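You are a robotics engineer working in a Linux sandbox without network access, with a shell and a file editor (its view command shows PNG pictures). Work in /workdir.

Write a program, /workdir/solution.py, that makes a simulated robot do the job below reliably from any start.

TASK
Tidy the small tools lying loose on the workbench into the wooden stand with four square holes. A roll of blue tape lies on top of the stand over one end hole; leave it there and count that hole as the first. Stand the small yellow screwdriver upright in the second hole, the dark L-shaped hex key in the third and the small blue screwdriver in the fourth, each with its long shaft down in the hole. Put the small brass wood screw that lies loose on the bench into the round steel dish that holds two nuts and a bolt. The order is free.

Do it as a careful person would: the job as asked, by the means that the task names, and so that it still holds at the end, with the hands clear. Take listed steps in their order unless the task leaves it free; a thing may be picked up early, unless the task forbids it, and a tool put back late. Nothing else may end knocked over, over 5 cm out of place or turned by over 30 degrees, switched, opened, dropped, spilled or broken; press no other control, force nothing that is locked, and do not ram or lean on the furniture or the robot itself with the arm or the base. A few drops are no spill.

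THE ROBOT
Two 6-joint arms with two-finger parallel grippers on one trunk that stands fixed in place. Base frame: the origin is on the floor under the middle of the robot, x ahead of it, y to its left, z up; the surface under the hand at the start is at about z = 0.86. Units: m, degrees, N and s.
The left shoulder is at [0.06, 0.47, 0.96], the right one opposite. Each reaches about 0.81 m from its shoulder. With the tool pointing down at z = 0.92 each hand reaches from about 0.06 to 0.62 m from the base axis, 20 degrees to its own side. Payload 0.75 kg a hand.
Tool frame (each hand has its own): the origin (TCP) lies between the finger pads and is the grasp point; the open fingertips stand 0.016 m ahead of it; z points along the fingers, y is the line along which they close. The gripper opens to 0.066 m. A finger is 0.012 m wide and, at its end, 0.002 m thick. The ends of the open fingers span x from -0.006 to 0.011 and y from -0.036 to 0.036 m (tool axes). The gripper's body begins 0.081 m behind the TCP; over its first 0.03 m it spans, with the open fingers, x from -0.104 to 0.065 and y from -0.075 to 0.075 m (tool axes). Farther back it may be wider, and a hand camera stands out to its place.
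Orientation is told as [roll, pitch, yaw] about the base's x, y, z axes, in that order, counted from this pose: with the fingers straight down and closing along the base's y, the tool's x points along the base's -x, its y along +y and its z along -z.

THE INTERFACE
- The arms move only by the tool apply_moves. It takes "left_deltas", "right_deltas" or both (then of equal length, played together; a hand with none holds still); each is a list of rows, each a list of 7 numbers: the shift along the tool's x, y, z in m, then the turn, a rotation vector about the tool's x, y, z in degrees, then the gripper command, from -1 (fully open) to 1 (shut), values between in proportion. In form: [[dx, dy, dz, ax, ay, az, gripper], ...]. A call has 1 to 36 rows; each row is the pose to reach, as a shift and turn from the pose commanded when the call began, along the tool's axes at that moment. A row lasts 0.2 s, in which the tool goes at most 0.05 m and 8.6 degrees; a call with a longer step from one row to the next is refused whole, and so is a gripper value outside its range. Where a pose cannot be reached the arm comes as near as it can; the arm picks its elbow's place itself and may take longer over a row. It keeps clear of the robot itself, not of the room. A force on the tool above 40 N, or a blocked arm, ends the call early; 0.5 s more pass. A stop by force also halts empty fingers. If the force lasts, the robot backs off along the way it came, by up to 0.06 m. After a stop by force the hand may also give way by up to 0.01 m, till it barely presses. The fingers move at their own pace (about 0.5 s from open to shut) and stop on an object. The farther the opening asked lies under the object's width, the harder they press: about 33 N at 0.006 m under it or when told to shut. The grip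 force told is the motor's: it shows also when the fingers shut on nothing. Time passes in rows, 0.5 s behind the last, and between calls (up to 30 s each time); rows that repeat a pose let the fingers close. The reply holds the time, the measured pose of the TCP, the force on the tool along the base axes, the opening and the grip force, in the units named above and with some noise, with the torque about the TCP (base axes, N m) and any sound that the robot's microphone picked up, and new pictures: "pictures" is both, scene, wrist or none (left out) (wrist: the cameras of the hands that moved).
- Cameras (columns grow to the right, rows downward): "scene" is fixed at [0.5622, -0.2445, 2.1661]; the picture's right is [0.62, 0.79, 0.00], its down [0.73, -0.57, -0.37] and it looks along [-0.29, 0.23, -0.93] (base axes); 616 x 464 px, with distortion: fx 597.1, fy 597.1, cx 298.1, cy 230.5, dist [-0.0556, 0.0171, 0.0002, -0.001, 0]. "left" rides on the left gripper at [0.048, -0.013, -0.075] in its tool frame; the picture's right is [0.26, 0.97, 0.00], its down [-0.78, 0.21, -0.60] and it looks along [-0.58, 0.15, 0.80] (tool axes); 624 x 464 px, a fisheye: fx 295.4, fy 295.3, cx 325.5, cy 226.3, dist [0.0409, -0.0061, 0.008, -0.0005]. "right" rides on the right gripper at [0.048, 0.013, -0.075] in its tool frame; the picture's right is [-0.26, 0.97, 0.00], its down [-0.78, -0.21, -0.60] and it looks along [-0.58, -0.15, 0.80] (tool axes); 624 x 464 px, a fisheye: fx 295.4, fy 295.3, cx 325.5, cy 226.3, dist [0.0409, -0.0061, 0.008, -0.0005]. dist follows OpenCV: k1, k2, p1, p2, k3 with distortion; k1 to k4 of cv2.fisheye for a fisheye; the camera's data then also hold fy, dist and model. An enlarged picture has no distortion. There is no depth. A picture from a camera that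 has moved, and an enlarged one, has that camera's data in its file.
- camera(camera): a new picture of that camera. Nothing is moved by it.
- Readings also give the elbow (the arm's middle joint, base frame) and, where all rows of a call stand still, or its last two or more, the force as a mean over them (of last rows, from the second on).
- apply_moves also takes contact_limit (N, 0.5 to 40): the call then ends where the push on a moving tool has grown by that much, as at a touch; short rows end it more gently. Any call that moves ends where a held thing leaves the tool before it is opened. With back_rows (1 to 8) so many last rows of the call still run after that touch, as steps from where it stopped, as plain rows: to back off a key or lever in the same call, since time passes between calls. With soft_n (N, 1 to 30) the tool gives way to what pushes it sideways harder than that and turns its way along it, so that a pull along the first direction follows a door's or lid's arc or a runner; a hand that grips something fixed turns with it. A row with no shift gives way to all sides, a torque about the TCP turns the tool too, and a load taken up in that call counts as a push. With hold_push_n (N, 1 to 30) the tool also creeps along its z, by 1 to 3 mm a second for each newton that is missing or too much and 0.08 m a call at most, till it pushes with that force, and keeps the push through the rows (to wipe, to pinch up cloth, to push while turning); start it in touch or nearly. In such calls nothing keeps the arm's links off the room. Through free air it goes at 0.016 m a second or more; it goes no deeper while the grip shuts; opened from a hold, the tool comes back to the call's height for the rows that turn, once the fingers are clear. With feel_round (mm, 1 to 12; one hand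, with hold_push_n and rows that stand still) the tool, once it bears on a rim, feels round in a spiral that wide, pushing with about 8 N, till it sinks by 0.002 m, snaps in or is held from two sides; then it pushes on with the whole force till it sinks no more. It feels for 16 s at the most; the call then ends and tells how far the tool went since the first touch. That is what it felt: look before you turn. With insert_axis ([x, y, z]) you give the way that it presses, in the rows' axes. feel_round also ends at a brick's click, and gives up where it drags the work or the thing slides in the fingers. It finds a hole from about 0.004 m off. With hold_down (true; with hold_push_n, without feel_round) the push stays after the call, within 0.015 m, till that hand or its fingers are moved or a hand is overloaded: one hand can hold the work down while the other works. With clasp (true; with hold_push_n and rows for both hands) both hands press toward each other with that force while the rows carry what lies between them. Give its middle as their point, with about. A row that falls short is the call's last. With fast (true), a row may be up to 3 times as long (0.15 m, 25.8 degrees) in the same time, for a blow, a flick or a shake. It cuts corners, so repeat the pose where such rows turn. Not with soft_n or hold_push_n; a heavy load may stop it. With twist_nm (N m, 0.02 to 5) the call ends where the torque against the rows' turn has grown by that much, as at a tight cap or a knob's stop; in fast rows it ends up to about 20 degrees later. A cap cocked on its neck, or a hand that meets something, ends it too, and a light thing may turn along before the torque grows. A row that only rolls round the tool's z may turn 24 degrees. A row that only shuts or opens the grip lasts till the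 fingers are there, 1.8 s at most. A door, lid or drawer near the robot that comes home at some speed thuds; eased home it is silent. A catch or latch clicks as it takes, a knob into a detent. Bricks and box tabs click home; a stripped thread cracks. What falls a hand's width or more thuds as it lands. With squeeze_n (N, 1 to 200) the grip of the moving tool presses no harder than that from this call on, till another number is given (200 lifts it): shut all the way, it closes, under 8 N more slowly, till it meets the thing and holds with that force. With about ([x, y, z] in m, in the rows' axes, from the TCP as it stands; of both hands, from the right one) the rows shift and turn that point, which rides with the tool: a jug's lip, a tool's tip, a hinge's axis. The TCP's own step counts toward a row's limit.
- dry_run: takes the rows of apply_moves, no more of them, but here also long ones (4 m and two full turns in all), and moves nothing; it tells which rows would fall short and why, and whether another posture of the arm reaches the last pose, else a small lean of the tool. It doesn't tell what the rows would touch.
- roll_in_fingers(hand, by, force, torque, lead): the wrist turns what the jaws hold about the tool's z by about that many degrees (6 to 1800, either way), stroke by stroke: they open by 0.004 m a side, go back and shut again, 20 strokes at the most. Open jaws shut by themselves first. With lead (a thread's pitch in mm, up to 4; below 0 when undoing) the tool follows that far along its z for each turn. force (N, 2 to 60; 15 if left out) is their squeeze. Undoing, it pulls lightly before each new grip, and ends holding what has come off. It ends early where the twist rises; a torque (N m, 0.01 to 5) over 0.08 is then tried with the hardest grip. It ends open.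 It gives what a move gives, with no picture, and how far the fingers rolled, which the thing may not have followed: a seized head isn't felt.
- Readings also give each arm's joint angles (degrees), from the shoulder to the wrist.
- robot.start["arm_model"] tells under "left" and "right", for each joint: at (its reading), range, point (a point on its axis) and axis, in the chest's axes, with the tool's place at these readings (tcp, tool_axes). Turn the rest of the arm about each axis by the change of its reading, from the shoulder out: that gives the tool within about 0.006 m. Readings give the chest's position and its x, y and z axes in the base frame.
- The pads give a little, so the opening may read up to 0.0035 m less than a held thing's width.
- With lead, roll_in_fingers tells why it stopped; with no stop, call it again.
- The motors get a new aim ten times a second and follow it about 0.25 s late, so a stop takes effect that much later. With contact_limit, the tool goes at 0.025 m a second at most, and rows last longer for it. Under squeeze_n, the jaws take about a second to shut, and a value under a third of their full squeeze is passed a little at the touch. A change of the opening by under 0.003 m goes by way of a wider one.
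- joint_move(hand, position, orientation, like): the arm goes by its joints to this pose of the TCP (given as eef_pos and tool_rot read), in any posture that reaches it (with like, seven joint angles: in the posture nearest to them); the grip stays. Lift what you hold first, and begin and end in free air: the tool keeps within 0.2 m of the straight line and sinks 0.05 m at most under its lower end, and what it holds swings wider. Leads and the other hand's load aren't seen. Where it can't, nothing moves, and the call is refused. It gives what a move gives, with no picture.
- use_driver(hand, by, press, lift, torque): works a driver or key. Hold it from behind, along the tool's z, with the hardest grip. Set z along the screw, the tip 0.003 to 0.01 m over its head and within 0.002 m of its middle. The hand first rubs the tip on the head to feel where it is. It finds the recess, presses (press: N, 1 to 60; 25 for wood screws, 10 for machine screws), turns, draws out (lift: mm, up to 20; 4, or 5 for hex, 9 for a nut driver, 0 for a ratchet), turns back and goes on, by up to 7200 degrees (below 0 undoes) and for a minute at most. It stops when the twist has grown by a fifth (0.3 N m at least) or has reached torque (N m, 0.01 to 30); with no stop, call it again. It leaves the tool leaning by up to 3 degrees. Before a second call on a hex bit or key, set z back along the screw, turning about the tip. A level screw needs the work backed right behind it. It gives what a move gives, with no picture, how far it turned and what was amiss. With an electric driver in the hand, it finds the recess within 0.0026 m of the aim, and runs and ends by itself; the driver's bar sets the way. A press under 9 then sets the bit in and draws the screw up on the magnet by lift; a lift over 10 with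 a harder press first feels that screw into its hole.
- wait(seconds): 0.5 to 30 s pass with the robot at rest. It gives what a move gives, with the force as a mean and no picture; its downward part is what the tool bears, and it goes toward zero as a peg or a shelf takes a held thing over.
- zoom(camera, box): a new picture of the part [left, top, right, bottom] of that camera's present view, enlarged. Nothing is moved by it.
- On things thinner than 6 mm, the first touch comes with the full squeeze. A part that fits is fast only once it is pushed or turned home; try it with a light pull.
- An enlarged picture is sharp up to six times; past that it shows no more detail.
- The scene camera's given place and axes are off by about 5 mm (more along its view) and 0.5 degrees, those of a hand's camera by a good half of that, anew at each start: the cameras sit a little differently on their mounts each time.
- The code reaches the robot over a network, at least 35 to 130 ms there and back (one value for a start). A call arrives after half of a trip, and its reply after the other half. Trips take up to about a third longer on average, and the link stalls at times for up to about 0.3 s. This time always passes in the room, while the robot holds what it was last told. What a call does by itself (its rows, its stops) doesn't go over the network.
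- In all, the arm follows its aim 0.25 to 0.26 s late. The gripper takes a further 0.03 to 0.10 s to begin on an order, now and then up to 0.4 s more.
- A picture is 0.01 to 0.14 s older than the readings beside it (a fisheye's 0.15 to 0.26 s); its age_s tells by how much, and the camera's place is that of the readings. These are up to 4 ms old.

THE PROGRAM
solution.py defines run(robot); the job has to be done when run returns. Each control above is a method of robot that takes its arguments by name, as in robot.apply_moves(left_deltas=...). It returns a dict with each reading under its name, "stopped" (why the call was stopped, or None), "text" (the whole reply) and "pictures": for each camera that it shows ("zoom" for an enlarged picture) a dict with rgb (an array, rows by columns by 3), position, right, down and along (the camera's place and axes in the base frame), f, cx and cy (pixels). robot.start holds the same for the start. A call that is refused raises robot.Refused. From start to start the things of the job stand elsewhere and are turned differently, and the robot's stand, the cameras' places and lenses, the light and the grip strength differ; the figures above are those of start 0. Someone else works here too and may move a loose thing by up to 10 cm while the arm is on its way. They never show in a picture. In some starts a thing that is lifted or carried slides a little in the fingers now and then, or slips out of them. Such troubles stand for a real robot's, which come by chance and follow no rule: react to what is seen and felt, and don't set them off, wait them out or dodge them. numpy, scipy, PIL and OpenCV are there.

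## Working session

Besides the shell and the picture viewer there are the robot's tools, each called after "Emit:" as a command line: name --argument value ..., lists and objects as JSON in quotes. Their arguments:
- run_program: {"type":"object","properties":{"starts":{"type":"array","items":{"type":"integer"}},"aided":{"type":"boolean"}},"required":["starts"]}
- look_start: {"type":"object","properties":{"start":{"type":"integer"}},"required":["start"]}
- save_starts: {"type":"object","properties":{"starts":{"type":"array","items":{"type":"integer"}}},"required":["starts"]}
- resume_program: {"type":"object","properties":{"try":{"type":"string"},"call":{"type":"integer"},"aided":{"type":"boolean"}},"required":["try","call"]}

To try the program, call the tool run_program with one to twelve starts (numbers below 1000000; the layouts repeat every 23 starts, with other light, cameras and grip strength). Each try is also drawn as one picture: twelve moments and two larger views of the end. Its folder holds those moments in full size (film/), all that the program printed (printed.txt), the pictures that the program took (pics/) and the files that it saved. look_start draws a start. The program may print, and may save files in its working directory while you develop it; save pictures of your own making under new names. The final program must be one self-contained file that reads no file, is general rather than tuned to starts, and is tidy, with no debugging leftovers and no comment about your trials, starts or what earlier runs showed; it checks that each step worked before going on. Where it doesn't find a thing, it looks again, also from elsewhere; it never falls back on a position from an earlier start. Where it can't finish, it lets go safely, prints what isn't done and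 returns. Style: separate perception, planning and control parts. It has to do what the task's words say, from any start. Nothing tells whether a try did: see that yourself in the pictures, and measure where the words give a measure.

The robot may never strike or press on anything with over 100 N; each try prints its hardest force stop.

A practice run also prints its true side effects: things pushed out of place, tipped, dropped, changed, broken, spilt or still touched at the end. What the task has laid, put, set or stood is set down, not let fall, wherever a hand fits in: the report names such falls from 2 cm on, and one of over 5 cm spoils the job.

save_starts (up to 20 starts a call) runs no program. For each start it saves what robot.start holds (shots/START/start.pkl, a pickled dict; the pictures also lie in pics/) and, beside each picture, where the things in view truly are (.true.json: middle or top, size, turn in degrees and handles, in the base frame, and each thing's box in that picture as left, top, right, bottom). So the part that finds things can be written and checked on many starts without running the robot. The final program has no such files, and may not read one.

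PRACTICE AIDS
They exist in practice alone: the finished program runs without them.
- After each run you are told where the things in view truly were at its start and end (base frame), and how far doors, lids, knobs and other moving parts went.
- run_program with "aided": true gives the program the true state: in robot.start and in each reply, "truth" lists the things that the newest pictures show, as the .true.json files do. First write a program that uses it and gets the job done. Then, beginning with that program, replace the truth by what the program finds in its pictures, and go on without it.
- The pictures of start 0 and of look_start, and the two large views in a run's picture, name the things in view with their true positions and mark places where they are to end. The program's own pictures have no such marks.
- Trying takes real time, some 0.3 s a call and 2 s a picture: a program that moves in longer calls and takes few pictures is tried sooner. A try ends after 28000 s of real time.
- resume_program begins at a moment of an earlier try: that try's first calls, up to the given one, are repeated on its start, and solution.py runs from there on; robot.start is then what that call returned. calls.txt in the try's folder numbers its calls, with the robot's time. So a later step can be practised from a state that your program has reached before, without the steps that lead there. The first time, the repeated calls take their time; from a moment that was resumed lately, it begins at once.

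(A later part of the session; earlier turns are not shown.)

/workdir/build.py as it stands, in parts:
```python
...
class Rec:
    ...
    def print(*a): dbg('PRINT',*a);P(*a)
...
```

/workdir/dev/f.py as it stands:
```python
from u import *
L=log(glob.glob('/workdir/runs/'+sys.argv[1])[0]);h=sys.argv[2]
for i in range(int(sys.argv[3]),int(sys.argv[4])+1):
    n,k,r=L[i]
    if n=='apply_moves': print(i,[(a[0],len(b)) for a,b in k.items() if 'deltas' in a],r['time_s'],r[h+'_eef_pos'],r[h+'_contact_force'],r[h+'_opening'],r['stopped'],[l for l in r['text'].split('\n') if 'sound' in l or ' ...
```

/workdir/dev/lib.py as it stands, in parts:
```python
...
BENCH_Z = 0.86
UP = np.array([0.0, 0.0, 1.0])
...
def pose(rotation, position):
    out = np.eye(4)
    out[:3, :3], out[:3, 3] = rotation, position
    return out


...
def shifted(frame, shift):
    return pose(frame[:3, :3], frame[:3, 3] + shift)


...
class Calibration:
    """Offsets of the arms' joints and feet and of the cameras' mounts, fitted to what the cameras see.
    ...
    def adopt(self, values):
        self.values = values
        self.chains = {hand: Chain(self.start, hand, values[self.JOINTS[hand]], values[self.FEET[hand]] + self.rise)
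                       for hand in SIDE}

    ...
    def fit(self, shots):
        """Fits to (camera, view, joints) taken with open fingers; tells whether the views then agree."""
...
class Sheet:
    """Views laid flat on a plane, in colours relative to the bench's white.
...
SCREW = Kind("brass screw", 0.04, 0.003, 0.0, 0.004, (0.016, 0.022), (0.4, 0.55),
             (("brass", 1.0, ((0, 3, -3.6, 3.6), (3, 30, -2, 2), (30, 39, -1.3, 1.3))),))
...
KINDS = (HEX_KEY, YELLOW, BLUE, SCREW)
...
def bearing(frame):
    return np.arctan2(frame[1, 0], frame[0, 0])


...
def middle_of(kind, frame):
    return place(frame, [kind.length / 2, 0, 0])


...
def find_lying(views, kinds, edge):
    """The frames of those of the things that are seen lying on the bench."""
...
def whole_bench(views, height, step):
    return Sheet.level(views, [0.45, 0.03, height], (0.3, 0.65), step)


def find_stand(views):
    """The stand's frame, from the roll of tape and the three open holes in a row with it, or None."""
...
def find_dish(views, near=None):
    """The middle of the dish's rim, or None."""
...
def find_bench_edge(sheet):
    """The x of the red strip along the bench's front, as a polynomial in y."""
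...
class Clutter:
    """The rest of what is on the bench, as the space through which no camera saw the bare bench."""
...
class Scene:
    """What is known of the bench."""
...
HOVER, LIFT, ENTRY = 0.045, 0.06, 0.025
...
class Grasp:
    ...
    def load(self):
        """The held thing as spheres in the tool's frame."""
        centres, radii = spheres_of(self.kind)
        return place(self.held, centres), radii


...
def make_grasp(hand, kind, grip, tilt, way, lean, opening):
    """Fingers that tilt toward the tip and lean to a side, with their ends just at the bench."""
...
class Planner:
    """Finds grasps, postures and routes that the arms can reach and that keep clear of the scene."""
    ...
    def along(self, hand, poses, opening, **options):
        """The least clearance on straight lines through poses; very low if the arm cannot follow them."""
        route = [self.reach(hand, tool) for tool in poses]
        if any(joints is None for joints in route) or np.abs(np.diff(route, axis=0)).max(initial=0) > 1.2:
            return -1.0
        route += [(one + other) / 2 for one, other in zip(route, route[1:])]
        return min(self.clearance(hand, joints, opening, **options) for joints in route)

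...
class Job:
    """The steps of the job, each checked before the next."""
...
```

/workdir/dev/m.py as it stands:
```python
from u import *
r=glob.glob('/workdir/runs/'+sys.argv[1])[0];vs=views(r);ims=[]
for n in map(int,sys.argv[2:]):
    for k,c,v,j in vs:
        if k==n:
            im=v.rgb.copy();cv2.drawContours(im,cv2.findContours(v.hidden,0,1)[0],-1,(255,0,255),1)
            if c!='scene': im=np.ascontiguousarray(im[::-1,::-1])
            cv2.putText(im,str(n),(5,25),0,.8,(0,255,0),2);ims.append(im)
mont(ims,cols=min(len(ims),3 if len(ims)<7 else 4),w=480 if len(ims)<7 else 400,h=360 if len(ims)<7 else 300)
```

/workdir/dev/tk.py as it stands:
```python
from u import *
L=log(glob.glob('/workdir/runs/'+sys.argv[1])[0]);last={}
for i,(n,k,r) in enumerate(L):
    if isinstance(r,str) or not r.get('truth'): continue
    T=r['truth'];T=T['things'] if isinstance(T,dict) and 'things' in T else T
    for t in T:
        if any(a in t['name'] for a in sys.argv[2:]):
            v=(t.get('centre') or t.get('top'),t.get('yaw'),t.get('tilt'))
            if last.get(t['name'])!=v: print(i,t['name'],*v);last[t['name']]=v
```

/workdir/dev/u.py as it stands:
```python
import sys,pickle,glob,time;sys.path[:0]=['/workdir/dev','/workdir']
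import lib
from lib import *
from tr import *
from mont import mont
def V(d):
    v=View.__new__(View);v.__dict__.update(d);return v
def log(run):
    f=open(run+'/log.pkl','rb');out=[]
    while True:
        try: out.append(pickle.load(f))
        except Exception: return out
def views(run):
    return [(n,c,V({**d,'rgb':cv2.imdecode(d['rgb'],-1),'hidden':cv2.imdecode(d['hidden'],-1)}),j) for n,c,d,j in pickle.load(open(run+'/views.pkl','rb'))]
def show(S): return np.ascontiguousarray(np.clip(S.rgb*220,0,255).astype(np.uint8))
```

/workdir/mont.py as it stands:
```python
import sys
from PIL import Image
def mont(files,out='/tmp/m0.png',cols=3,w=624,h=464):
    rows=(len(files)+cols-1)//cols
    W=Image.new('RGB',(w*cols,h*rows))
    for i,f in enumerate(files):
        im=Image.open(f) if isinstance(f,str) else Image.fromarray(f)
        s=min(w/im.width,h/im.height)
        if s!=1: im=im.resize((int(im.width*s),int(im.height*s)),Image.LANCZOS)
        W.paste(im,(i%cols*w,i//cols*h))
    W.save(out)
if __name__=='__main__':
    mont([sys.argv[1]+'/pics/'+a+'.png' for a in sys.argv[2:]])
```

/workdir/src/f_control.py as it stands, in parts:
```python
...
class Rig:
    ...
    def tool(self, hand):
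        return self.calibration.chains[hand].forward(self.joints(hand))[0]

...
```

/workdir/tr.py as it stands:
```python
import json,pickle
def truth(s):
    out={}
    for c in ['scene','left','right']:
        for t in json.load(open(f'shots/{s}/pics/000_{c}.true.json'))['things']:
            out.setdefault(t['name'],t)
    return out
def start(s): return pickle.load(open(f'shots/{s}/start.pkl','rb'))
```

Emit:
run_program --starts '[4,5,6,7,8,9,10,11]' --aided true

```text
start 4: the program crashed; ended at 386 s after 214 calls; force stops 0; side effects: none; picture: runs/008_start4/film.png
truly, at the start (base frame, m): blue screwdriver middle [0.51, -0.28, 0.868], turned 79.0 degrees; fourth hole of the tool stand top [0.5, -0.126, 0.872], turned -90.0 degrees; stout hex key middle [0.407, -0.109, 0.863], turned -77.0 degrees; third hole of the tool stand top [0.5, -0.059, 0.872], turned -90.0 degrees; yellow screwdriver middle [0.33, 0.219, 0.87], turned 111.0 degrees; second hole of the tool stand top [0.5, 0.008, 0.872], turned -90.0 degrees; brass wood screw middle [0.417, 0.156, 0.863], turned 86.0 degrees; steel parts dish middle [0.416, 0.473, 0.881], turned -98.0 degrees; insulating tape middle [0.5, 0.075, 0.959], turned -90.0 degrees; tool stand middle [0.5, -0.02, 0.905], turned -90.0 degrees; nut middle [0.398, 0.459, 0.878], turned -88.0 degrees; right screw middle [0.605, -0.035, 0.909], turned to 0.0 degrees (shut -1080.0, open 0.0); left screw middle [0.605, 0.045, 0.917], turned to -1080.0 degrees (shut -1080.0, open 0.0); oilstone middle [0.602, 0.28, 0.876], turned -90.0 degrees; bolt middle [0.438, 0.47, 0.883], turned -98.0 degrees; beech block with a brass plate middle [0.605, 0.005, 0.883], turned -90.0 degrees
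truly, at the end (base frame, m): blue screwdriver middle [0.51, -0.28, 0.868], turned 79.0 degrees; fourth hole of the tool stand top [0.5, -0.126, 0.872], turned -90.0 degrees; stout hex key middle [0.434, -0.11, 0.863], turned -94.0 degrees; third hole of the tool stand top [0.5, -0.059, 0.872], turned -90.0 degrees; yellow screwdriver middle [0.496, 0.006, 0.944], turned -14.0 degrees; brass wood screw middle [0.417, 0.156, 0.863], turned 86.0 degrees; steel parts dish middle [0.416, 0.473, 0.881], turned -98.0 degrees; vice jaw middle [0.303, -0.78, 0.93], slid to 0.0 (shut 0.0, open 0.08); vice screw bar middle [0.228, -0.78, 0.906], turned to 0.0 degrees (shut 0.0, open 200.0); ash tool handle middle [0.213, 0.732, 0.896], turned -78.0 degrees; split chisel handle middle [0.265, 0.671, 0.884], turned 6.0 degrees; stubby screwdriver middle [0.241, 0.768, 0.886], turned 97.0 degrees; big screwdriver middle [0.305, 0.642, 0.896], turned -172.0 degrees; oak chisel middle [0.338, 0.716, 0.901], turned 21.0 degrees; wide chisel middle [0.335, 0.696, 0.882], turned 178.0 degrees; orange pliers middle [0.361, 0.744, 0.899], turned -155.0 degrees
truly, parts that move: right screw turns from -1080 (shut) to 0 (open) degrees: 0 at the start, 0 to 0 on the way, 0 at the end; left screw turns from -1080 (shut) to 0 (open) degrees: -1080 at the start, -1080 to -1080 on the way, -1080 at the end; nail slides from 0 (shut) to 29 (open) mm: 0 at the start, 0 to 0 on the way, 0 at the end; vice jaw slides from 0 (shut) to 80 (open) mm: 0 at the start, 0 to 0 on the way, 0 at the end; vice screw bar turns from 0 (shut) to 200 (open) degrees: 0 at the start, 0 to 0 on the way, 0 at the end; left screw thread slides from -8 (shut) to 0 (open) mm: -7.5 at the start, -7.5 to -7.5 on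 the way, -7.5 at the end
Trying again: the hex key is not where it was seen.
Trying again: the hex key is not where it was seen.
Trying again: the hex key is not where it was seen.
Trying again: the hex key is not where it was seen.
AttributeError: 'NoneType' object has no attribute 'degrees'

The above exception was the direct cause of the following exception:

Traceback (most recent call last):
  File "solution.py", line 1705, in run
    try: _run(r)
         ~~~~^^^
  File "solution.py", line 1678, in run
    Job(robot).run()
    ~~~~~~~~~~~~~~^^
  File "solution.py", line 1665, in run
    self.put_away(kind)
    ~~~~~~~~~~~~~^^^^^^
  File "solution.py", line 1630, in put_away
    grasp = self.planner.stowing_grasp(kind, frame)
  File "solution.py", line 1131, in stowing_grasp
    ending = self.dish_spot(grasp, frame) if kind is SCREW else self.insertion(grasp)
                                                                ~~~~~~~~~~~~~~^^^^^^^
  File "solution.py", line 1121, in insertion
    found.append((abs(skew) + max(self.strain(grasp.hand, tool) for tool in (high, low)), azimuth))
                              ~~~^^^^^^^^^^^^^^^^^^^^^^^^^^^^^^^^^^^^^^^^^^^^^^^^^^^^^^^
  File "solution.py", line 1121, in <genexpr>
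    found.append((abs(skew) + max(self.strain(grasp.hand, tool) for tool in (high, low)), azimuth))
                                  ~~~~~~~~~~~^^^^^^^^^^^^^^^^^^
  File "solution.py", line 1108, in strain
    joints = np.degrees(self.reach(hand, tool))
TypeError: loop of ufunc does not support argument 0 of type NoneType which has no callable degrees method

start 5: the program ran to its end; ended at 506 s after 278 calls; force stops 0; side effects: none; picture: runs/008_start5/film.png
truly, at the start (base frame, m): blue screwdriver middle [0.352, -0.412, 0.868], turned -33.0 degrees; stout hex key middle [0.258, -0.051, 0.863], turned 93.0 degrees; yellow screwdriver middle [0.263, 0.135, 0.87], turned 127.0 degrees; second hole of the tool stand top [0.4, 0.008, 0.872], turned -90.0 degrees; brass wood screw middle [0.418, 0.188, 0.863], turned -144.0 degrees; steel parts dish middle [0.33, 0.433, 0.881], turned 5.0 degrees; insulating tape middle [0.4, 0.075, 0.959], turned -90.0 degrees; tool stand middle [0.4, -0.02, 0.905], turned -90.0 degrees; nail middle [0.505, -0.18, 0.946], slid to 0.0 (shut 0.0, open 0.029); right screw middle [0.505, -0.035, 0.909], turned to 0.0 degrees (shut -1080.0, open 0.0); oilstone middle [0.502, 0.28, 0.876], turned -90.0 degrees; nut middle [0.32, 0.414, 0.878], turned 10.0 degrees; nut middle [0.348, 0.419, 0.878], turned 15.0 degrees; beech block with a brass plate middle [0.505, 0.005, 0.883], turned -90.0 degrees; pine block middle [0.505, -0.235, 0.895], turned -90.0 degrees; bolt middle [0.328, 0.455, 0.883], turned 5.0 degrees
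truly, at the end (base frame, m): blue screwdriver middle [0.395, -0.137, 0.949], turned 63.0 degrees; yellow screwdriver middle [0.396, 0.002, 0.944], turned 1.0 degrees; second hole of the tool stand top [0.4, 0.002, 0.872], turned -90.0 degrees; brass wood screw middle [0.367, 0.428, 0.877], turned -100.0 degrees; steel parts dish middle [0.33, 0.433, 0.881], turned 5.0 degrees; vice jaw middle [0.202, -0.78, 0.93], slid to 0.0 (shut 0.0, open 0.08); big screwdriver middle [0.205, 0.642, 0.896], turned -172.0 degrees; oak chisel middle [0.238, 0.716, 0.901], turned 21.0 degrees; maroon screwdriver middle [0.226, 0.662, 0.889], turned -172.0 degrees; rusty bolster middle [0.262, 0.776, 0.906], turned 179.0 degrees; long chisel middle [0.248, 0.642, 0.887], turned 180.0 degrees; tool tub middle [0.234, 0.75, 0.902], turned -90.0 degrees; wide chisel middle [0.235, 0.696, 0.882], turned 178.0 degrees; vice screw bar middle [0.128, -0.78, 0.906], turned to 0.0 degrees (shut 0.0, open 200.0); split chisel handle middle [0.165, 0.671, 0.884], turned 6.0 degrees; ash tool handle middle [0.113, 0.732, 0.896], turned -78.0 degrees
truly, parts that move: nail slides from 0 (shut) to 29 (open) mm: 0 at the start, 0 to 0 on the way, 0 at the end; right screw turns from -1080 (shut) to 0 (open) degrees: 0 at the start, 0 to 0 on the way, 0 at the end; left screw turns from -1080 (shut) to 0 (open) degrees: -1080 at the start, -1080 to -1080 on the way, -1080 at the end; left screw thread slides from -8 (shut) to 0 (open) mm: -7.5 at the start, -7.5 to -7.5 on the way, -7.5 at the end; vice jaw slides from 0 (shut) to 80 (open) mm: 0 at the start, 0 to 0 on the way, 0 at the end; orange pliers handle turns from 0 (shut) to 28 (open) degrees: 0 at the start, 0 to 0 on the way, 0 at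 the end; vice screw bar turns from 0 (shut) to 200 (open) degrees: 0 at the start, 0 to 0 on the way, 0 at the end
Trying again: the fingers missed the hex key.

start 6: the program ran to its end; ended at 443 s after 270 calls; force stops 1, the hardest at 40 N; side effects: none; picture: runs/008_start6/film.png
truly, at the start (base frame, m): blue screwdriver middle [0.309, -0.316, 0.868], turned 0.0 degrees; fourth hole of the tool stand top [0.45, -0.076, 0.872], turned -90.0 degrees; stout hex key middle [0.32, 0.028, 0.863], turned -84.0 degrees; third hole of the tool stand top [0.45, -0.009, 0.872], turned -90.0 degrees; yellow screwdriver middle [0.341, 0.204, 0.87], turned -124.0 degrees; second hole of the tool stand top [0.45, 0.058, 0.872], turned -90.0 degrees; brass wood screw middle [0.462, 0.242, 0.863], turned -43.0 degrees; steel parts dish middle [0.371, 0.493, 0.881], turned -148.0 degrees; insulating tape middle [0.45, 0.125, 0.959], turned -90.0 degrees; tool stand middle [0.45, 0.03, 0.905], turned -90.0 degrees; nail middle [0.555, -0.13, 0.946], slid to 0.0 (shut 0.0, open 0.029); right screw middle [0.555, 0.015, 0.909], turned to 0.0 degrees (shut -1080.0, open 0.0); left screw middle [0.555, 0.095, 0.917], turned to -1080.0 degrees (shut -1080.0, open 0.0); beech block with a brass plate middle [0.555, 0.055, 0.883], turned -90.0 degrees; pine block middle [0.555, -0.185, 0.895], turned -90.0 degrees; oilstone middle [0.552, 0.33, 0.876], turned -90.0 degrees
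truly, at the end (base frame, m): blue screwdriver middle [0.456, -0.082, 0.949], turned 140.0 degrees; fourth hole of the tool stand top [0.45, -0.076, 0.872], turned -90.0 degrees; stout hex key middle [0.384, 0.046, 0.863], turned -72.0 degrees; third hole of the tool stand top [0.45, -0.009, 0.872], turned -90.0 degrees; yellow screwdriver middle [0.454, 0.056, 0.944], turned 177.0 degrees; brass wood screw middle [0.344, 0.467, 0.877], turned -160.0 degrees; steel parts dish middle [0.371, 0.493, 0.881], turned -148.0 degrees; vice jaw middle [0.253, -0.73, 0.93], slid to 0.0 (shut 0.0, open 0.08); vice screw bar middle [0.178, -0.73, 0.906], turned to 0.0 degrees (shut 0.0, open 200.0); big screwdriver middle [0.255, 0.692, 0.896], turned -172.0 degrees; oak chisel middle [0.288, 0.766, 0.901], turned 21.0 degrees; split chisel handle middle [0.215, 0.721, 0.884], turned 6.0 degrees; long chisel middle [0.298, 0.692, 0.887], turned 180.0 degrees; ash tool handle middle [0.163, 0.782, 0.896], turned -78.0 degrees; wide chisel middle [0.285, 0.746, 0.882], turned 178.0 degrees; orange pliers middle [0.311, 0.794, 0.899], turned -155.0 degrees
truly, parts that move: nail slides from 0 (shut) to 29 (open) mm: 0 at the start, 0 to 0 on the way, 0 at the end; right screw turns from -1080 (shut) to 0 (open) degrees: 0 at the start, 0 to 0 on the way, 0 at the end; left screw turns from -1080 (shut) to 0 (open) degrees: -1080 at the start, -1080 to -1080 on the way, -1080 at the end; left screw thread slides from -8 (shut) to 0 (open) mm: -7.5 at the start, -7.5 to -7.5 on the way, -7.5 at the end; vice jaw slides from 0 (shut) to 80 (open) mm: 0 at the start, 0 to 0 on the way, 0 at the end; vice screw bar turns from 0 (shut) to 200 (open) degrees: 0 at the start, 0 to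 0 on the way, 0 at the end; orange pliers handle turns from 0 (shut) to 28 (open) degrees: 0 at the start, 0 to 0 on the way, 0 at the end
Trying again: the hex key slipped out of the fingers.
Trying again: no hand can get at the hex key.
Trying again: no hand can get at the hex key.
Trying again: no hand can get at the hex key.
Trying again: no hand can get at the hex key.
Trying again: the fingers missed the blue screwdriver.

start 7: the program ran to its end; ended at 468 s after 278 calls; force stops 0; side effects: none; picture: runs/008_start7/film.png
truly, at the start (base frame, m): blue screwdriver middle [0.394, -0.242, 0.868], turned -16.0 degrees; fourth hole of the tool stand top [0.5, -0.026, 0.872], turned -90.0 degrees; stout hex key middle [0.384, 0.041, 0.863], turned 42.0 degrees; third hole of the tool stand top [0.5, 0.041, 0.872], turned -90.0 degrees; yellow screwdriver middle [0.388, 0.297, 0.87], turned -165.0 degrees; second hole of the tool stand top [0.5, 0.108, 0.872], turned -90.0 degrees; brass wood screw middle [0.494, 0.292, 0.863], turned -139.0 degrees; steel parts dish middle [0.411, 0.443, 0.881], turned 108.0 degrees; insulating tape middle [0.5, 0.175, 0.959], turned -90.0 degrees; tool stand middle [0.5, 0.08, 0.905], turned -90.0 degrees; bolt middle [0.39, 0.436, 0.883], turned 108.0 degrees; nut middle [0.432, 0.437, 0.878], turned 113.0 degrees; nail middle [0.605, -0.08, 0.946], slid to 0.0 (shut 0.0, open 0.029); left screw middle [0.605, 0.145, 0.917], turned to -1080.0 degrees (shut -1080.0, open 0.0); nut middle [0.421, 0.463, 0.878], turned 118.0 degrees; pine block middle [0.605, -0.135, 0.895], turned -90.0 degrees
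truly, at the end (base frame, m): blue screwdriver middle [0.494, -0.032, 0.949], turned 50.0 degrees; fourth hole of the tool stand top [0.5, -0.026, 0.872], turned -90.0 degrees; stout hex key middle [0.506, 0.043, 0.918], turned -53.0 degrees; third hole of the tool stand top [0.5, 0.041, 0.872], turned -90.0 degrees; yellow screwdriver middle [0.496, 0.107, 0.944], turned -3.0 degrees; brass wood screw middle [0.423, 0.404, 0.877], turned -61.0 degrees; steel parts dish middle [0.411, 0.443, 0.881], turned 108.0 degrees; vice jaw middle [0.302, -0.68, 0.93], slid to 0.0 (shut 0.0, open 0.08); vice screw bar middle [0.228, -0.68, 0.906], turned to 0.0 degrees (shut 0.0, open 200.0); long chisel middle [0.348, 0.742, 0.887], turned 180.0 degrees; tool tub middle [0.334, 0.85, 0.902], turned -90.0 degrees; beech tool handle middle [0.246, 0.929, 0.9], turned -8.0 degrees; striped screwdriver middle [0.211, 0.965, 0.92], turned -180.0 degrees; nut middle [0.421, 0.463, 0.878], turned 118.0 degrees; bolt middle [0.39, 0.436, 0.883], turned 106.0 degrees; nut middle [0.432, 0.437, 0.878], turned 113.0 degrees
truly, parts that move: nail slides from 0 (shut) to 29 (open) mm: 0 at the start, 0 to 0 on the way, 0 at the end; left screw turns from -1080 (shut) to 0 (open) degrees: -1080 at the start, -1080 to -1080 on the way, -1080 at the end; right screw turns from -1080 (shut) to 0 (open) degrees: 0 at the start, 0 to 0 on the way, 0 at the end; left screw thread slides from -8 (shut) to 0 (open) mm: -7.5 at the start, -7.5 to -7.5 on the way, -7.5 at the end; vice jaw slides from 0 (shut) to 80 (open) mm: 0 at the start, 0 to 0 on the way, 0 at the end; vice screw bar turns from 0 (shut) to 200 (open) degrees: 0 at the start, 0 to 0 on the way, 0 at the end

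start 8: the program ran to its end; ended at 458 s after 266 calls; force stops 0; side effects: none; picture: runs/008_start8/film.png
truly, at the start (base frame, m): blue screwdriver middle [0.27, -0.24, 0.868], turned 91.0 degrees; fourth hole of the tool stand top [0.4, -0.076, 0.872], turned -90.0 degrees; stout hex key middle [0.286, 0.024, 0.863], turned -8.0 degrees; third hole of the tool stand top [0.4, -0.009, 0.872], turned -90.0 degrees; yellow screwdriver middle [0.25, 0.139, 0.87], turned 55.0 degrees; second hole of the tool stand top [0.4, 0.058, 0.872], turned -90.0 degrees; brass wood screw middle [0.371, 0.264, 0.863], turned -42.0 degrees; steel parts dish middle [0.317, 0.403, 0.881], turned -129.0 degrees; insulating tape middle [0.4, 0.125, 0.959], turned -90.0 degrees; tool stand middle [0.4, 0.03, 0.905], turned -90.0 degrees; nail middle [0.505, -0.13, 0.946], slid to 0.0 (shut 0.0, open 0.029); left screw middle [0.505, 0.095, 0.917], turned to -1080.0 degrees (shut -1080.0, open 0.0); bolt middle [0.334, 0.389, 0.883], turned -129.0 degrees; nut middle [0.295, 0.401, 0.878], turned -119.0 degrees; right screw middle [0.505, 0.015, 0.909], turned to 0.0 degrees (shut -1080.0, open 0.0); pine block middle [0.505, -0.185, 0.895], turned -90.0 degrees
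truly, at the end (base frame, m): blue screwdriver middle [0.405, -0.074, 0.949], turned -165.0 degrees; stout hex key middle [0.406, -0.009, 0.918], turned -45.0 degrees; third hole of the tool stand top [0.4, -0.009, 0.872], turned -90.0 degrees; yellow screwdriver middle [0.396, 0.058, 0.944], turned -1.0 degrees; brass wood screw middle [0.3, 0.374, 0.877], turned 60.0 degrees; steel parts dish middle [0.317, 0.403, 0.881], turned -129.0 degrees; vice jaw middle [0.203, -0.73, 0.93], slid to 0.0 (shut 0.0, open 0.08); big screwdriver middle [0.205, 0.692, 0.896], turned -172.0 degrees; maroon screwdriver middle [0.226, 0.712, 0.889], turned -172.0 degrees; oak chisel middle [0.238, 0.766, 0.901], turned 21.0 degrees; long chisel middle [0.248, 0.692, 0.887], turned 180.0 degrees; vice screw bar middle [0.128, -0.73, 0.906], turned to 0.0 degrees (shut 0.0, open 200.0); orange pliers middle [0.261, 0.794, 0.899], turned -155.0 degrees; orange pliers handle middle [0.244, 0.794, 0.898], turned to 0.0 degrees (shut 0.0, open 28.0); wide chisel middle [0.235, 0.746, 0.882], turned 178.0 degrees; split chisel handle middle [0.165, 0.721, 0.884], turned 6.0 degrees
truly, parts that move: nail slides from 0 (shut) to 29 (open) mm: 0 at the start, 0 to 0 on the way, 0 at the end; left screw turns from -1080 (shut) to 0 (open) degrees: -1080 at the start, -1080 to -1080 on the way, -1080 at the end; right screw turns from -1080 (shut) to 0 (open) degrees: 0 at the start, 0 to 0 on the way, 0 at the end; vice jaw slides from 0 (shut) to 80 (open) mm: 0 at the start, 0 to 0 on the way, 0 at the end; vice screw bar turns from 0 (shut) to 200 (open) degrees: 0 at the start, 0 to 0 on the way, 0 at the end; orange pliers handle turns from 0 (shut) to 28 (open) degrees: 0 at the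 start, 0 to 0 on the way, 0 at the end; left screw thread slides from -8 (shut) to 0 (open) mm: -7.5 at the start, -7.5 to -7.5 on the way, -7.5 at the end
Trying again: the hex key is not where it was seen.

start 9: the program ran to its end; ended at 365 s after 246 calls; force stops 0; side effects: none; picture: runs/008_start9/film.png
truly, at the start (base frame, m): blue screwdriver middle [0.399, -0.31, 0.868], turned 8.0 degrees; fourth hole of the tool stand top [0.45, -0.076, 0.872], turned -90.0 degrees; stout hex key middle [0.354, 0.027, 0.863], turned 116.0 degrees; third hole of the tool stand top [0.45, -0.009, 0.872], turned -90.0 degrees; yellow screwdriver middle [0.307, 0.224, 0.87], turned -126.0 degrees; second hole of the tool stand top [0.45, 0.058, 0.872], turned -90.0 degrees; brass wood screw middle [0.553, 0.191, 0.863], turned -177.0 degrees; steel parts dish middle [0.332, 0.441, 0.881], turned -50.0 degrees; insulating tape middle [0.45, 0.125, 0.959], turned -90.0 degrees; tool stand middle [0.45, 0.03, 0.905], turned -90.0 degrees; nail middle [0.555, -0.13, 0.946], slid to 0.0 (shut 0.0, open 0.029); right screw middle [0.555, 0.015, 0.909], turned to 0.0 degrees (shut -1080.0, open 0.0); nut middle [0.33, 0.418, 0.878], turned -40.0 degrees; nut middle [0.31, 0.439, 0.878], turned -45.0 degrees; pine block middle [0.555, -0.185, 0.895], turned -90.0 degrees; left screw middle [0.555, 0.095, 0.917], turned to -1080.0 degrees (shut -1080.0, open 0.0)
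truly, at the end (base frame, m): blue screwdriver middle [0.456, -0.077, 0.949], turned 175.0 degrees; stout hex key middle [0.455, -0.007, 0.918], turned -52.0 degrees; yellow screwdriver middle [0.446, 0.058, 0.944], turned 0.0 degrees; second hole of the tool stand top [0.45, 0.058, 0.872], turned -90.0 degrees; steel parts dish middle [0.332, 0.441, 0.881], turned -50.0 degrees; vice jaw middle [0.253, -0.73, 0.93], slid to 0.0 (shut 0.0, open 0.08); vice screw bar middle [0.178, -0.73, 0.906], turned to 0.0 degrees (shut 0.0, open 200.0); big screwdriver middle [0.255, 0.692, 0.896], turned -172.0 degrees; split chisel handle middle [0.215, 0.721, 0.884], turned 6.0 degrees; oak chisel middle [0.288, 0.766, 0.901], turned 21.0 degrees; maroon screwdriver middle [0.276, 0.712, 0.889], turned -172.0 degrees; long chisel middle [0.298, 0.692, 0.887], turned 180.0 degrees; ash tool handle middle [0.163, 0.782, 0.896], turned -78.0 degrees; wide chisel middle [0.285, 0.746, 0.882], turned 178.0 degrees; stubby screwdriver middle [0.191, 0.818, 0.886], turned 97.0 degrees; orange pliers middle [0.311, 0.794, 0.899], turned -155.0 degrees
truly, parts that move: nail slides from 0 (shut) to 29 (open) mm: 0 at the start, 0 to 0 on the way, 0 at the end; right screw turns from -1080 (shut) to 0 (open) degrees: 0 at the start, 0 to 0 on the way, 0 at the end; left screw turns from -1080 (shut) to 0 (open) degrees: -1080 at the start, -1080 to -1080 on the way, -1080 at the end; vice jaw slides from 0 (shut) to 80 (open) mm: 0 at the start, 0 to 0 on the way, 0 at the end; vice screw bar turns from 0 (shut) to 200 (open) degrees: 0 at the start, 0 to 0 on the way, 0 at the end; left screw thread slides from -8 (shut) to 0 (open) mm: -7.5 at the start, -7.5 to -7.5 on the way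, -7.5 at the end
Trying again: no hand can get at the brass screw.
Trying again: no hand can get at the brass screw.
Trying again: no hand can get at the brass screw.
Trying again: no hand can get at the brass screw.
Trying again: no hand can get at the brass screw.

start 10: the program ran to its end; ended at 414 s after 246 calls; force stops 0; side effects: none; picture: runs/008_start10/film.png
truly, at the start (base frame, m): blue screwdriver middle [0.469, -0.304, 0.868], turned 88.0 degrees; fourth hole of the tool stand top [0.45, -0.076, 0.872], turned -90.0 degrees; stout hex key middle [0.353, 0.176, 0.863], turned 80.0 degrees; third hole of the tool stand top [0.45, -0.009, 0.872], turned -90.0 degrees; yellow screwdriver middle [0.293, 0.13, 0.87], turned 98.0 degrees; second hole of the tool stand top [0.45, 0.058, 0.872], turned -90.0 degrees; brass wood screw middle [0.477, 0.225, 0.863], turned -107.0 degrees; steel parts dish middle [0.335, 0.473, 0.881], turned -138.0 degrees; tool stand middle [0.45, 0.03, 0.905], turned -90.0 degrees; insulating tape middle [0.45, 0.125, 0.959], turned -90.0 degrees; nail middle [0.555, -0.13, 0.946], slid to 0.0 (shut 0.0, open 0.029); right screw middle [0.555, 0.015, 0.909], turned to 0.0 degrees (shut -1080.0, open 0.0); left screw middle [0.555, 0.095, 0.917], turned to -1080.0 degrees (shut -1080.0, open 0.0); beech block with a brass plate middle [0.555, 0.055, 0.883], turned -90.0 degrees; pine block middle [0.555, -0.185, 0.895], turned -90.0 degrees; bolt middle [0.35, 0.457, 0.883], turned -138.0 degrees
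truly, at the end (base frame, m): blue screwdriver middle [0.444, -0.082, 0.949], turned 66.0 degrees; fourth hole of the tool stand top [0.45, -0.076, 0.872], turned -90.0 degrees; stout hex key middle [0.457, -0.009, 0.918], turned -48.0 degrees; third hole of the tool stand top [0.45, -0.009, 0.872], turned -90.0 degrees; yellow screwdriver middle [0.454, 0.057, 0.944], turned 180.0 degrees; brass wood screw middle [0.309, 0.446, 0.877], turned -139.0 degrees; steel parts dish middle [0.335, 0.473, 0.881], turned -138.0 degrees; vice jaw middle [0.253, -0.73, 0.93], slid to 0.0 (shut 0.0, open 0.08); vice screw bar middle [0.178, -0.73, 0.906], turned to 0.0 degrees (shut 0.0, open 200.0); big screwdriver middle [0.255, 0.692, 0.896], turned -172.0 degrees; oak chisel middle [0.288, 0.766, 0.901], turned 21.0 degrees; split chisel handle middle [0.215, 0.721, 0.884], turned 6.0 degrees; maroon screwdriver middle [0.276, 0.712, 0.889], turned -172.0 degrees; ash tool handle middle [0.163, 0.782, 0.896], turned -78.0 degrees; long chisel middle [0.298, 0.692, 0.887], turned 180.0 degrees; wide chisel middle [0.285, 0.746, 0.882], turned 178.0 degrees
truly, parts that move: nail slides from 0 (shut) to 29 (open) mm: 0 at the start, 0 to 0 on the way, 0 at the end; right screw turns from -1080 (shut) to 0 (open) degrees: 0 at the start, 0 to 0 on the way, 0 at the end; left screw turns from -1080 (shut) to 0 (open) degrees: -1080 at the start, -1080 to -1080 on the way, -1080 at the end; left screw thread slides from -8 (shut) to 0 (open) mm: -7.5 at the start, -7.5 to -7.5 on the way, -7.5 at the end; vice jaw slides from 0 (shut) to 80 (open) mm: 0 at the start, 0 to 0 on the way, 0 at the end; vice screw bar turns from 0 (shut) to 200 (open) degrees: 0 at the start,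 0 to 0 on the way, 0 at the end
Trying again: the hex key is not where it was seen.

start 11: the program ran to its end; ended at 400 s after 225 calls; force stops 0; side effects: none; picture: runs/008_start11/film.png
truly, at the start (base frame, m): blue screwdriver middle [0.29, -0.385, 0.868], turned -136.0 degrees; fourth hole of the tool stand top [0.4, -0.126, 0.872], turned -90.0 degrees; stout hex key middle [0.283, -0.082, 0.863], turned 161.0 degrees; third hole of the tool stand top [0.4, -0.059, 0.872], turned -90.0 degrees; yellow screwdriver middle [0.25, 0.09, 0.87], turned -58.0 degrees; second hole of the tool stand top [0.4, 0.008, 0.872], turned -90.0 degrees; brass wood screw middle [0.361, 0.176, 0.863], turned -16.0 degrees; steel parts dish middle [0.31, 0.313, 0.881], turned 71.0 degrees; insulating tape middle [0.4, 0.075, 0.959], turned -90.0 degrees; tool stand middle [0.4, -0.02, 0.905], turned -90.0 degrees; nail middle [0.505, -0.18, 0.946], slid to 0.0 (shut 0.0, open 0.029); left screw middle [0.505, 0.045, 0.917], turned to -1080.0 degrees (shut -1080.0, open 0.0); right screw middle [0.505, -0.035, 0.909], turned to 0.0 degrees (shut -1080.0, open 0.0); nut middle [0.323, 0.296, 0.878], turned 76.0 degrees; bolt middle [0.289, 0.32, 0.883], turned 71.0 degrees; nut middle [0.33, 0.323, 0.878], turned 81.0 degrees
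truly, at the end (base frame, m): blue screwdriver middle [0.394, -0.127, 0.949], turned -4.0 degrees; fourth hole of the tool stand top [0.4, -0.126, 0.872], turned -90.0 degrees; stout hex key middle [0.404, -0.049, 0.918], turned -22.0 degrees; yellow screwdriver middle [0.396, 0.005, 0.944], turned 0.0 degrees; second hole of the tool stand top [0.4, 0.008, 0.872], turned -90.0 degrees; brass wood screw middle [0.352, 0.307, 0.877], turned 80.0 degrees; steel parts dish middle [0.31, 0.313, 0.881], turned 71.0 degrees; vice jaw middle [0.202, -0.78, 0.93], slid to 0.0 (shut 0.0, open 0.08); tool tub middle [0.234, 0.75, 0.902], turned -90.0 degrees; vice screw bar middle [0.128, -0.78, 0.906], turned to 0.0 degrees (shut 0.0, open 200.0); mortar lump middle [0.464, -0.586, 0.865], turned 10.0 degrees
truly, parts that move: nail slides from 0 (shut) to 29 (open) mm: 0 at the start, 0 to 0 on the way, 0 at the end; left screw turns from -1080 (shut) to 0 (open) degrees: -1080 at the start, -1080 to -1080 on the way, -1080 at the end; right screw turns from -1080 (shut) to 0 (open) degrees: 0 at the start, 0 to 0 on the way, 0 at the end; vice jaw slides from 0 (shut) to 80 (open) mm: 0 at the start, 0 to 0 on the way, 0 at the end; vice screw bar turns from 0 (shut) to 200 (open) degrees: 0 at the start, 0 to 0 on the way, 0 at the end; left screw thread slides from -8 (shut) to 0 (open) mm: -7.5 at the start, -7.5 to -7.5 on the way, -7.5 at the end
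```

```bash
cd /workdir; F='grep -v -e settle -e view -e \]\ dish -e restand -e search'; echo == 4; grep -v -e settle -e view -e "\] dish" -e restand -e "search [by]" -e found -e "in place" -e "in hole" runs/008_start4/dbg.txt | sed -n 3,32p | cut -c1-120; python dev/tk.py 008_start4 hex | head -5; echo == 5; grep -v -e settle -e view -e "\] dish" -e "search" -e found -e "in place" runs/008_start5/dbg.txt | sed -n 4,45p | cut -c1-120;  python dev/tk.py 008_start5 hex | head -4;python dev/tk.py 008_start5 tape
```

```text
== 4
[41] stand 0.9598
[41] search hex key [0.88 0.5  0.45 0.41 0.41 0.41]
[41] restage right 3.7741 [ 0.397 -0.15   0.863] 90.0
[46] sight 0.7944 [-1.045  0.703  0.   ] 3.0
[48] sight 0.7838 [-0.044 -0.719  0.   ] -3.5
[50] lower 3.8 11.15
[50] down [-0.286  0.793  3.822] [2.6, 4.9, 10.5]
[51] gripped 0.0049 [0.205 1.697 3.843]
[53] lifted 0.0049 0
[59] lower 5.0 6.16
[60] lower 3.8 9.73
[75] search hex key [0.86 0.5  0.46 0.41 0.39 0.35]
[76] grasp hex key right 0.0 [-0.891  0.     0.454] 0.024
[80] sight 0.1066 [-11.108 -15.961   0.   ] 3.5
[80] PRINT Trying again: the hex key is not where it was seen.
[92] search hex key [0.84 0.5  0.45 0.44 0.41 0.36]
[93] grasp hex key right 6.8458 [-0.891  0.     0.454] 0.015
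[98] sight 0.8933 [-0.503 -0.251  0.   ] -0.5
[100] sight 0.3457 [-2.08   0.395  0.   ] 1.0
[100] PRINT Trying again: the hex key is not where it was seen.
[113] search hex key [0.84 0.5  0.44 0.43 0.4  0.34]
[114] grasp hex key right 6.8458 [-0.891  0.     0.454] 0.015
[118] sight 0.9067 [-0.999 -0.251  0.   ] -0.5
[122] sight 0.321 [-2.562  0.375  0.   ] 3.0
[122] PRINT Trying again: the hex key is not where it was seen.
[135] search hex key [0.84 0.51 0.44 0.43 0.41 0.4 ]
[136] grasp hex key right 6.8652 [-0.891  0.     0.454] 0.015
[140] sight 0.8954 [-1.  -0.5  0. ] 0.0
[144] sight 0.3251 [-2.055 -0.087  0.   ] 1.0
[144] PRINT Trying again: the hex key is not where it was seen.
0 stout hex key [0.407, -0.109, 0.863] -77.0 0
51 stout hex key [0.409, -0.109, 0.864] -77.0 9
52 stout hex key [0.408, -0.11, 0.914] -77.0 8
54 stout hex key [0.402, -0.155, 0.914] -91.0 8
55 stout hex key [0.4, -0.152, 0.904] -91.0 9
== 5
[41] grasp hex key left 0.3789 [-0.891  0.     0.454] 0.024
[45] sight 0.791 [0.501 1.749 0.   ] -0.5
[48] sight 0.3849 [ -6.14  -10.176   0.   ] 11.5
[52] lower 6.0 3.75
[53] lower 2.2 5.21
[54] lower 2.0 8.88
[54] down [ 0.308 -0.588  1.974] [0.3, -1.7, 9.7]
[55] gripped 0.0 [-0.407 -1.397  1.982]
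[55] PRINT Trying again: the fingers missed the hex key.
[69] restand 0.883 [0. 0. 0.]
[70] in hole hex key 0.0
[70] grasp hex key left 0.2094 [-0.891  0.     0.454] 0.024
[74] sight 0.8105 [1.504 1.989 0.   ] -1.0
[76] sight 0.773 [ 2.  -0.5  0. ] 0.0
[78] lower 3.3 5.17
[79] lower 2.2 8.2
[79] down [ 0.76  -0.546  2.226] [1.4, -2.7, 8.8]
[80] gripped 0.0048 [-0.632 -1.214  2.471]
[82] lifted 0.0048 0
[89] shaft 0.6212 0.0 -0.0008
[89] held 0.6212 [ 0.401 -0.059  1.019] 0.2116
[91] shaft 0.6044 0.0 0.0
[91] held 0.6044 [ 0.401 -0.058  1.01 ] 0.1428
[97] lower 2.9 5.05
[98] lower 0.1 5.2
[98] in 0.0624 [ 0.305 -0.784  0.064] [0.2, -3.7, 5.2]
[118] restand 0.8704 [-0.185 -6.001  0.   ]
[119] in hole hex key 45.25
[119] restage left 1.4 [0.256 0.12  0.87 ] 90.0
[122] sight 0.9075 [-1.495 -1.563  0.   ] 0.5
[124] sight 0.8934 [-2.   0.5  0. ] 0.0
[125] lower 3.2 5.91
[126] lower -0.1 6.17
[126] down [ 0.049  0.022 -0.054] [1.0, -3.3, 5.6]
[127] gripped 0.0179 [ 0.213 -0.404 -0.44 ]
[129] lifted 0.0179 0
[133] lower 2.6 5.45
[134] lower 0.3 6.31
[149] restand 0.8694 [0. 0. 0.]
[150] in hole yellow screwdriver 0.0
[150] grasp yellow screwdriver right 0.1768 [-0.866  0.     0.5  ] 0.04
[154] sight 0.7261 [ 4.016 -2.691  0.   ] 1.5
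0 stout hex key [0.258, -0.051, 0.863] 93.0 0
46 stout hex key [0.262, -0.125, 0.863] 94.0 0
80 stout hex key [0.262, -0.125, 0.863] 93.0 0
81 stout hex key [0.263, -0.124, 0.912] 93.0 1
0 insulating tape [0.4, 0.075, 0.959] -90.0 0
100 insulating tape [0.4, 0.07, 0.959] -90.0 0
```

```bash
cd /workdir && echo == 6; grep -v -e settle -e view -e "\] dish" -e "search" -e found -e "in place" -e restand -e "in hole" runs/008_start6/dbg.txt | sed -n 4,18p | cut -c1-260;  python dev/tk.py 008_start6 hex | head -12; grep -B9 "missed the blue" runs/008_start6/dbg.txt | cut -c1-220;  python dev/tk.py 008_start6 blue | head -4
```

```text
== 6
[41] grasp hex key right 2.8544 [-0.891  0.     0.454] 0.024
[45] sight 0.7953 [-0.486 -1.018  0.   ] 3.0
[49] sight 0.8644 [10.96  -0.331  0.   ] -2.5
[51] lower 4.2 6.73
[52] lower 4.1 11.24
[52] down [1.082 0.648 4.068] [0.7, 0.6, 11.8]
[53] gripped 0.005 [1.201 1.2   3.026]
[55] lifted 0.0 0
[55] PRINT Trying again: the hex key slipped out of the fingers.
[69] PRINT Trying again: no hand can get at the hex key.
[80] PRINT Trying again: no hand can get at the hex key.
[91] PRINT Trying again: no hand can get at the hex key.
[102] PRINT Trying again: no hand can get at the hex key.
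[113] grasp yellow screwdriver left 0.0 [-0.866  0.     0.5  ] 0.04
[117] sight 0.7354 [5.5 1.5 0. ] 0.0
0 stout hex key [0.32, 0.028, 0.863] -84.0 0
53 stout hex key [0.325, 0.029, 0.864] -84.0 9
54 stout hex key [0.383, 0.044, 0.867] -70.0 42
55 stout hex key [0.384, 0.046, 0.863] -72.0 2
56 stout hex key [0.384, 0.046, 0.863] -72.0 0
[164] sight 0.7633 [0.5 0.  0. ] 0.0
[165] settle right [1.084 0.2   2.184] 0.4205 [ 0.45  0.25  0.04 -0.26  0.53  0.18]
[166] sight 0.6364 [-0.498  0.12   0.   ] 0.5
[167] settle right [ 0.095 -0.758 -0.992] 0.1603 [ 0.47  0.06 -0.05  0.01  0.59 -0.13]
[168] lower 2.8 7.69
[169] lower -0.1 10.26
[169] down [-0.28   1.168 -0.056] [-2.8, -0.6, 12.0]
[170] STOP ['stops so far: 1, the hardest at 40 N', 'stopped in row 1 (right hand): the force on the tool passed its limit at 40 N (the readings are from after the stop); the commanded pose is now the measured one']
[170] gripped 0.0298 [-0.294  1.567 -0.149]
[170] PRINT Trying again: the fingers missed the blue screwdriver.
0 blue screwdriver [0.309, -0.316, 0.868] 0.0 0
170 blue screwdriver [0.309, -0.316, 0.868] -1.0 0
194 blue screwdriver [0.31, -0.316, 0.869] 0.0 0
195 blue screwdriver [0.309, -0.319, 0.928] -1.0 1
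```

```bash
cd /workdir && python dev/f.py 008_start5 left 97 102; python dev/tk.py 008_start5 hex | tail -6; for r in runs/008*; do echo -n "$r $(grep -o '\] 0\.8[0-9]* jitter' $r/dbg.txt) : "; awk '/ grasp | restage /{printf "\n   %s %s: ",$3,$5} / lower /{printf "%s/%.0f ",$3,$4} / gripped /{printf "G%s ",$3}' $r/dbg.txt | grep -e "hex.*G" -e "brass.*G" | tr '\n' ' '; echo; done; python dev/m.py 008_start5 48 96 103
```

```text
97 [('l', 9)] 180.9 [0.3918, -0.0415, 0.9588] [1.1, -4.5, 5.7] 0.0048 None []
98 [('l', 4)] 182.4 [0.392, -0.0415, 0.956] [0.2, -3.7, 5.2] 0.0048 None []
99 [('l', 4)] 184.1 [0.3921, -0.0414, 0.9538] [2.0, -4.9, 3.7] 0.012 None []
100 [('l', 4)] 185.7 [0.3937, -0.0392, 0.9533] [-3.2, 10.6, 1.8] 0.0398 None []
101 [('l', 7)] 187.8 [0.3928, -0.04, 0.9605] [0.1, 1.3, -7.9] 0.0398 None []
102 [('l', 11)] 190.6 [0.3511, -0.0307, 1.002] [6.3, -18.7, -2.5] 0.0398 None []
95 stout hex key [0.399, -0.054, 0.956] -103.0 90
96 stout hex key [0.399, -0.054, 0.956] -102.0 90
97 stout hex key [0.399, -0.055, 0.937] -97.0 90
98 stout hex key [0.399, -0.055, 0.934] -95.0 90
99 stout hex key [0.399, -0.052, 0.923] -87.0 87
100 stout hex key [0.406, -0.055, 0.918] -24.0 79
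runs/008_start10 ] 0.8614 jitter :    hex left: 3.1/6 0.5/6 -1.3/6 -1.4/8 -1.4/9 G0.0048 1.9/5 -0.2/5     brass left: 4.1/6 1.4/6 -0.3/6 -1.0/9 -1.0/10 G0.0026 2.8/7 0.0/7  
runs/008_start11 ] 0.8583 jitter :    hex right: 2.0/6 2.0/10 G0.005 2.8/5 -0.4/5     brass left: 3.2/6 1.5/10 G0.0028 3.9/6 0.8/7  
runs/008_start4 ] 0.86 jitter : 
runs/008_start5 ] 0.8581 jitter :    hex left: 6.0/4 2.2/5 2.0/9 G0.0     hex left: 3.3/5 2.2/8 G0.0048 2.9/5 0.1/5     brass left: 2.4/6 0.0/9 G0.0025 1.5/6 0.1/6  
runs/008_start6 ] 0.8585 jitter :    hex right: 4.2/7 4.1/11 G0.005     brass left: 1.1/5 1.0/9 G0.0028 1.9/6 0.2/8  
runs/008_start7 ] 0.8624 jitter :    hex left: 3.9/6 1.2/6 -0.7/6 -1.1/6 -2.1/8 -2.3/11 G0.0049 2.3/5 0.4/5     brass left: 3.0/6 -2.3/6 -2.9/6 -3.6/6 -3.9/9 -3.9/10 G0.0027 2.6/7 0.2/7  
runs/008_start8 ] 0.8597 jitter :    hex right: 2.7/7 0.4/10 0.4/12 G0.005 4.2/5 1.1/5 -0.4/5     brass left: 2.1/6 0.5/9 G0.0028 2.5/7 -0.0/7  
runs/008_start9 ] 0.8592 jitter :    hex left: 2.7/6 1.8/10 G0.005 3.4/4 0.4/5  
```

View /tmp/m0.png

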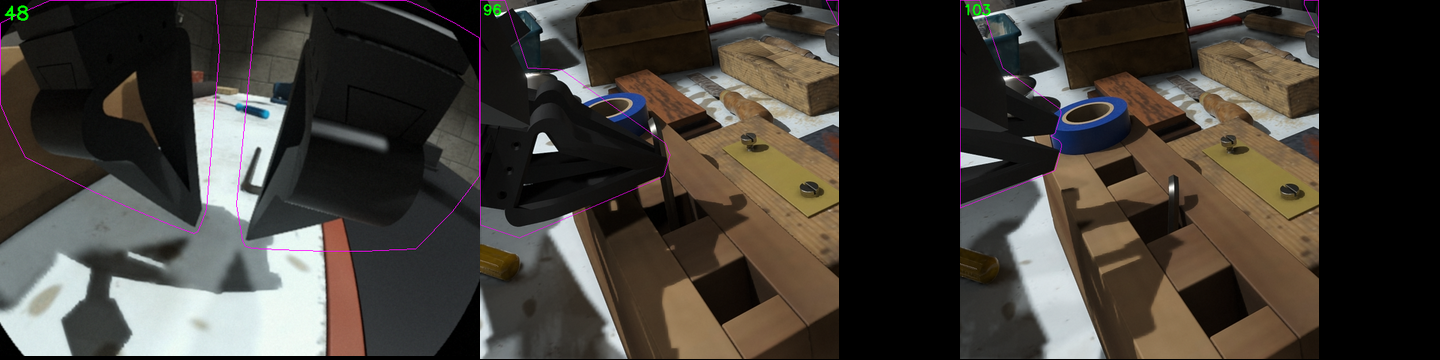

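```bash
cd /workdir && cat >> dev/u.py <<'E'
def world(run):
    """calibrated shots of the first survey, cached"""
    import os
    run=glob.glob('/workdir/runs/'+run)[0];vs=views(run);cal=Calibration(log(run)[0][2])
    n=[k for k,c,v,j in vs if c=='scene'][0]+10;shots=[(c,v,j) for k,c,v,j in vs if k<n]
    if os.path.exists(run+'/cal.pkl'): val,cal.rise=pickle.load(open(run+'/cal.pkl','rb'));cal.adopt(val)
    else:
        d=lib.dbg;lib.dbg=lambda *a:0;cal.fit(shots);lib.dbg=d;pickle.dump((cal.values,cal.rise),open(run+'/cal.pkl','wb'))
    return cal,[v for c,v,j in shots if c!='scene'],[v for c,v,j in shots if c=='scene']
def scene_of(run):
    cal,ws,ov=world(run);d=lib.dbg;lib.dbg=lambda *a:0
    J=Job.__new__(Job);e=find_bench_edge(whole_bench(ov,BENCH_Z,.001));J.scene=sc=Scene(find_stand(ov),find_dish(ov),e);sc.lying=find_lying(ov,KINDS,e);sc.clutter=Clutter(ws+ov,e,J.is_known);lib.dbg=d
    return cal,ws,ov,sc
E
cat > dev/t4.py <<'E'
from u import *
ims=[]
for r in ('008_start9','008_start4'):
    cal,ws,ov,sc=scene_of(r);P=Planner(cal,sc);C=sc.clutter
    S=Sheet(ov,pose(np.eye(3),Clutter.CORNER),[0,0],np.array([89,219])*.008,.002)
    ims+=[show(S).transpose(1,0,2).copy(),cv2.resize(cv2.applyColorMap(np.uint8(C.heights/.128*255),cv2.COLORMAP_JET)[...,::-1],(880,360),interpolation=0)]
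    if r.endswith('9'):
        f=sc.lying[SCREW];print(middle_of(SCREW,f),np.degrees(bearing(f)));i,j=((f[:2,3]-C.CORNER[:2])/.008).round().astype(int);print((C.heights[i-8:i+5:2,j-9:j+10]*1000).astype(int))
        for tilt in (0,-10,-20,-30,-40):
            print(tilt,[round(P.along('left',[(T:=make_grasp('left',SCREW,.016,tilt,w,l,.015).tool(f)),shifted(T,LIFT*UP)],.015,touching=True,ignore=SCREW),3) for w in(1,-1) for l in (0,10,-10)])
mont(ims,cols=2,w=880,h=360)
E
python dev/t4.py
```

```text
[0.557 0.188 0.863] -177.50000000000003
[[ 8 24 48 48 48  0  0  0  0  0  0  0  0  0  0  0  0  0  0]
 [56 24 56 56 56  0  0  0  0  0  0  0  0  8  8  8  8  8  8]
 [56 56 56 56 56  0  0  0  0  0  0  0  0 24 32 48 48 48 48]
 [64 64 64 48 48  0  0  0  0  0  0  0  0 24 32 48 48 48 48]
 [64 64 64 56  0  0  0  0  0  0  0  0  0 24 32 32 32 32 32]
 [48 48 48 48  0  0  0  0  0  0  0  0  0  0  8  8  8  8  8]
 [24 24  0  0  0  0  0  0  0  0  0  0  0  0  0  0  0  0  0]]
0 [np.float64(-0.001), np.float64(0.003), -1.0, -1.0, np.float64(0.003), -1.0]
-10 [np.float64(-0.006), np.float64(0.003), np.float64(-0.012), np.float64(-0.011), np.float64(-0.004), np.float64(-0.011)]
-20 [np.float64(-0.012), np.float64(-0.001), np.float64(-0.024), np.float64(-0.018), np.float64(-0.007), np.float64(-0.024)]
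-30 [np.float64(-0.013), np.float64(-0.01), np.float64(-0.024), np.float64(-0.019), np.float64(-0.01), np.float64(-0.029)]
-40 [np.float64(-0.021), np.float64(-0.02), np.float64(-0.035), np.float64(-0.02), np.float64(-0.013), np.float64(-0.03)]
```

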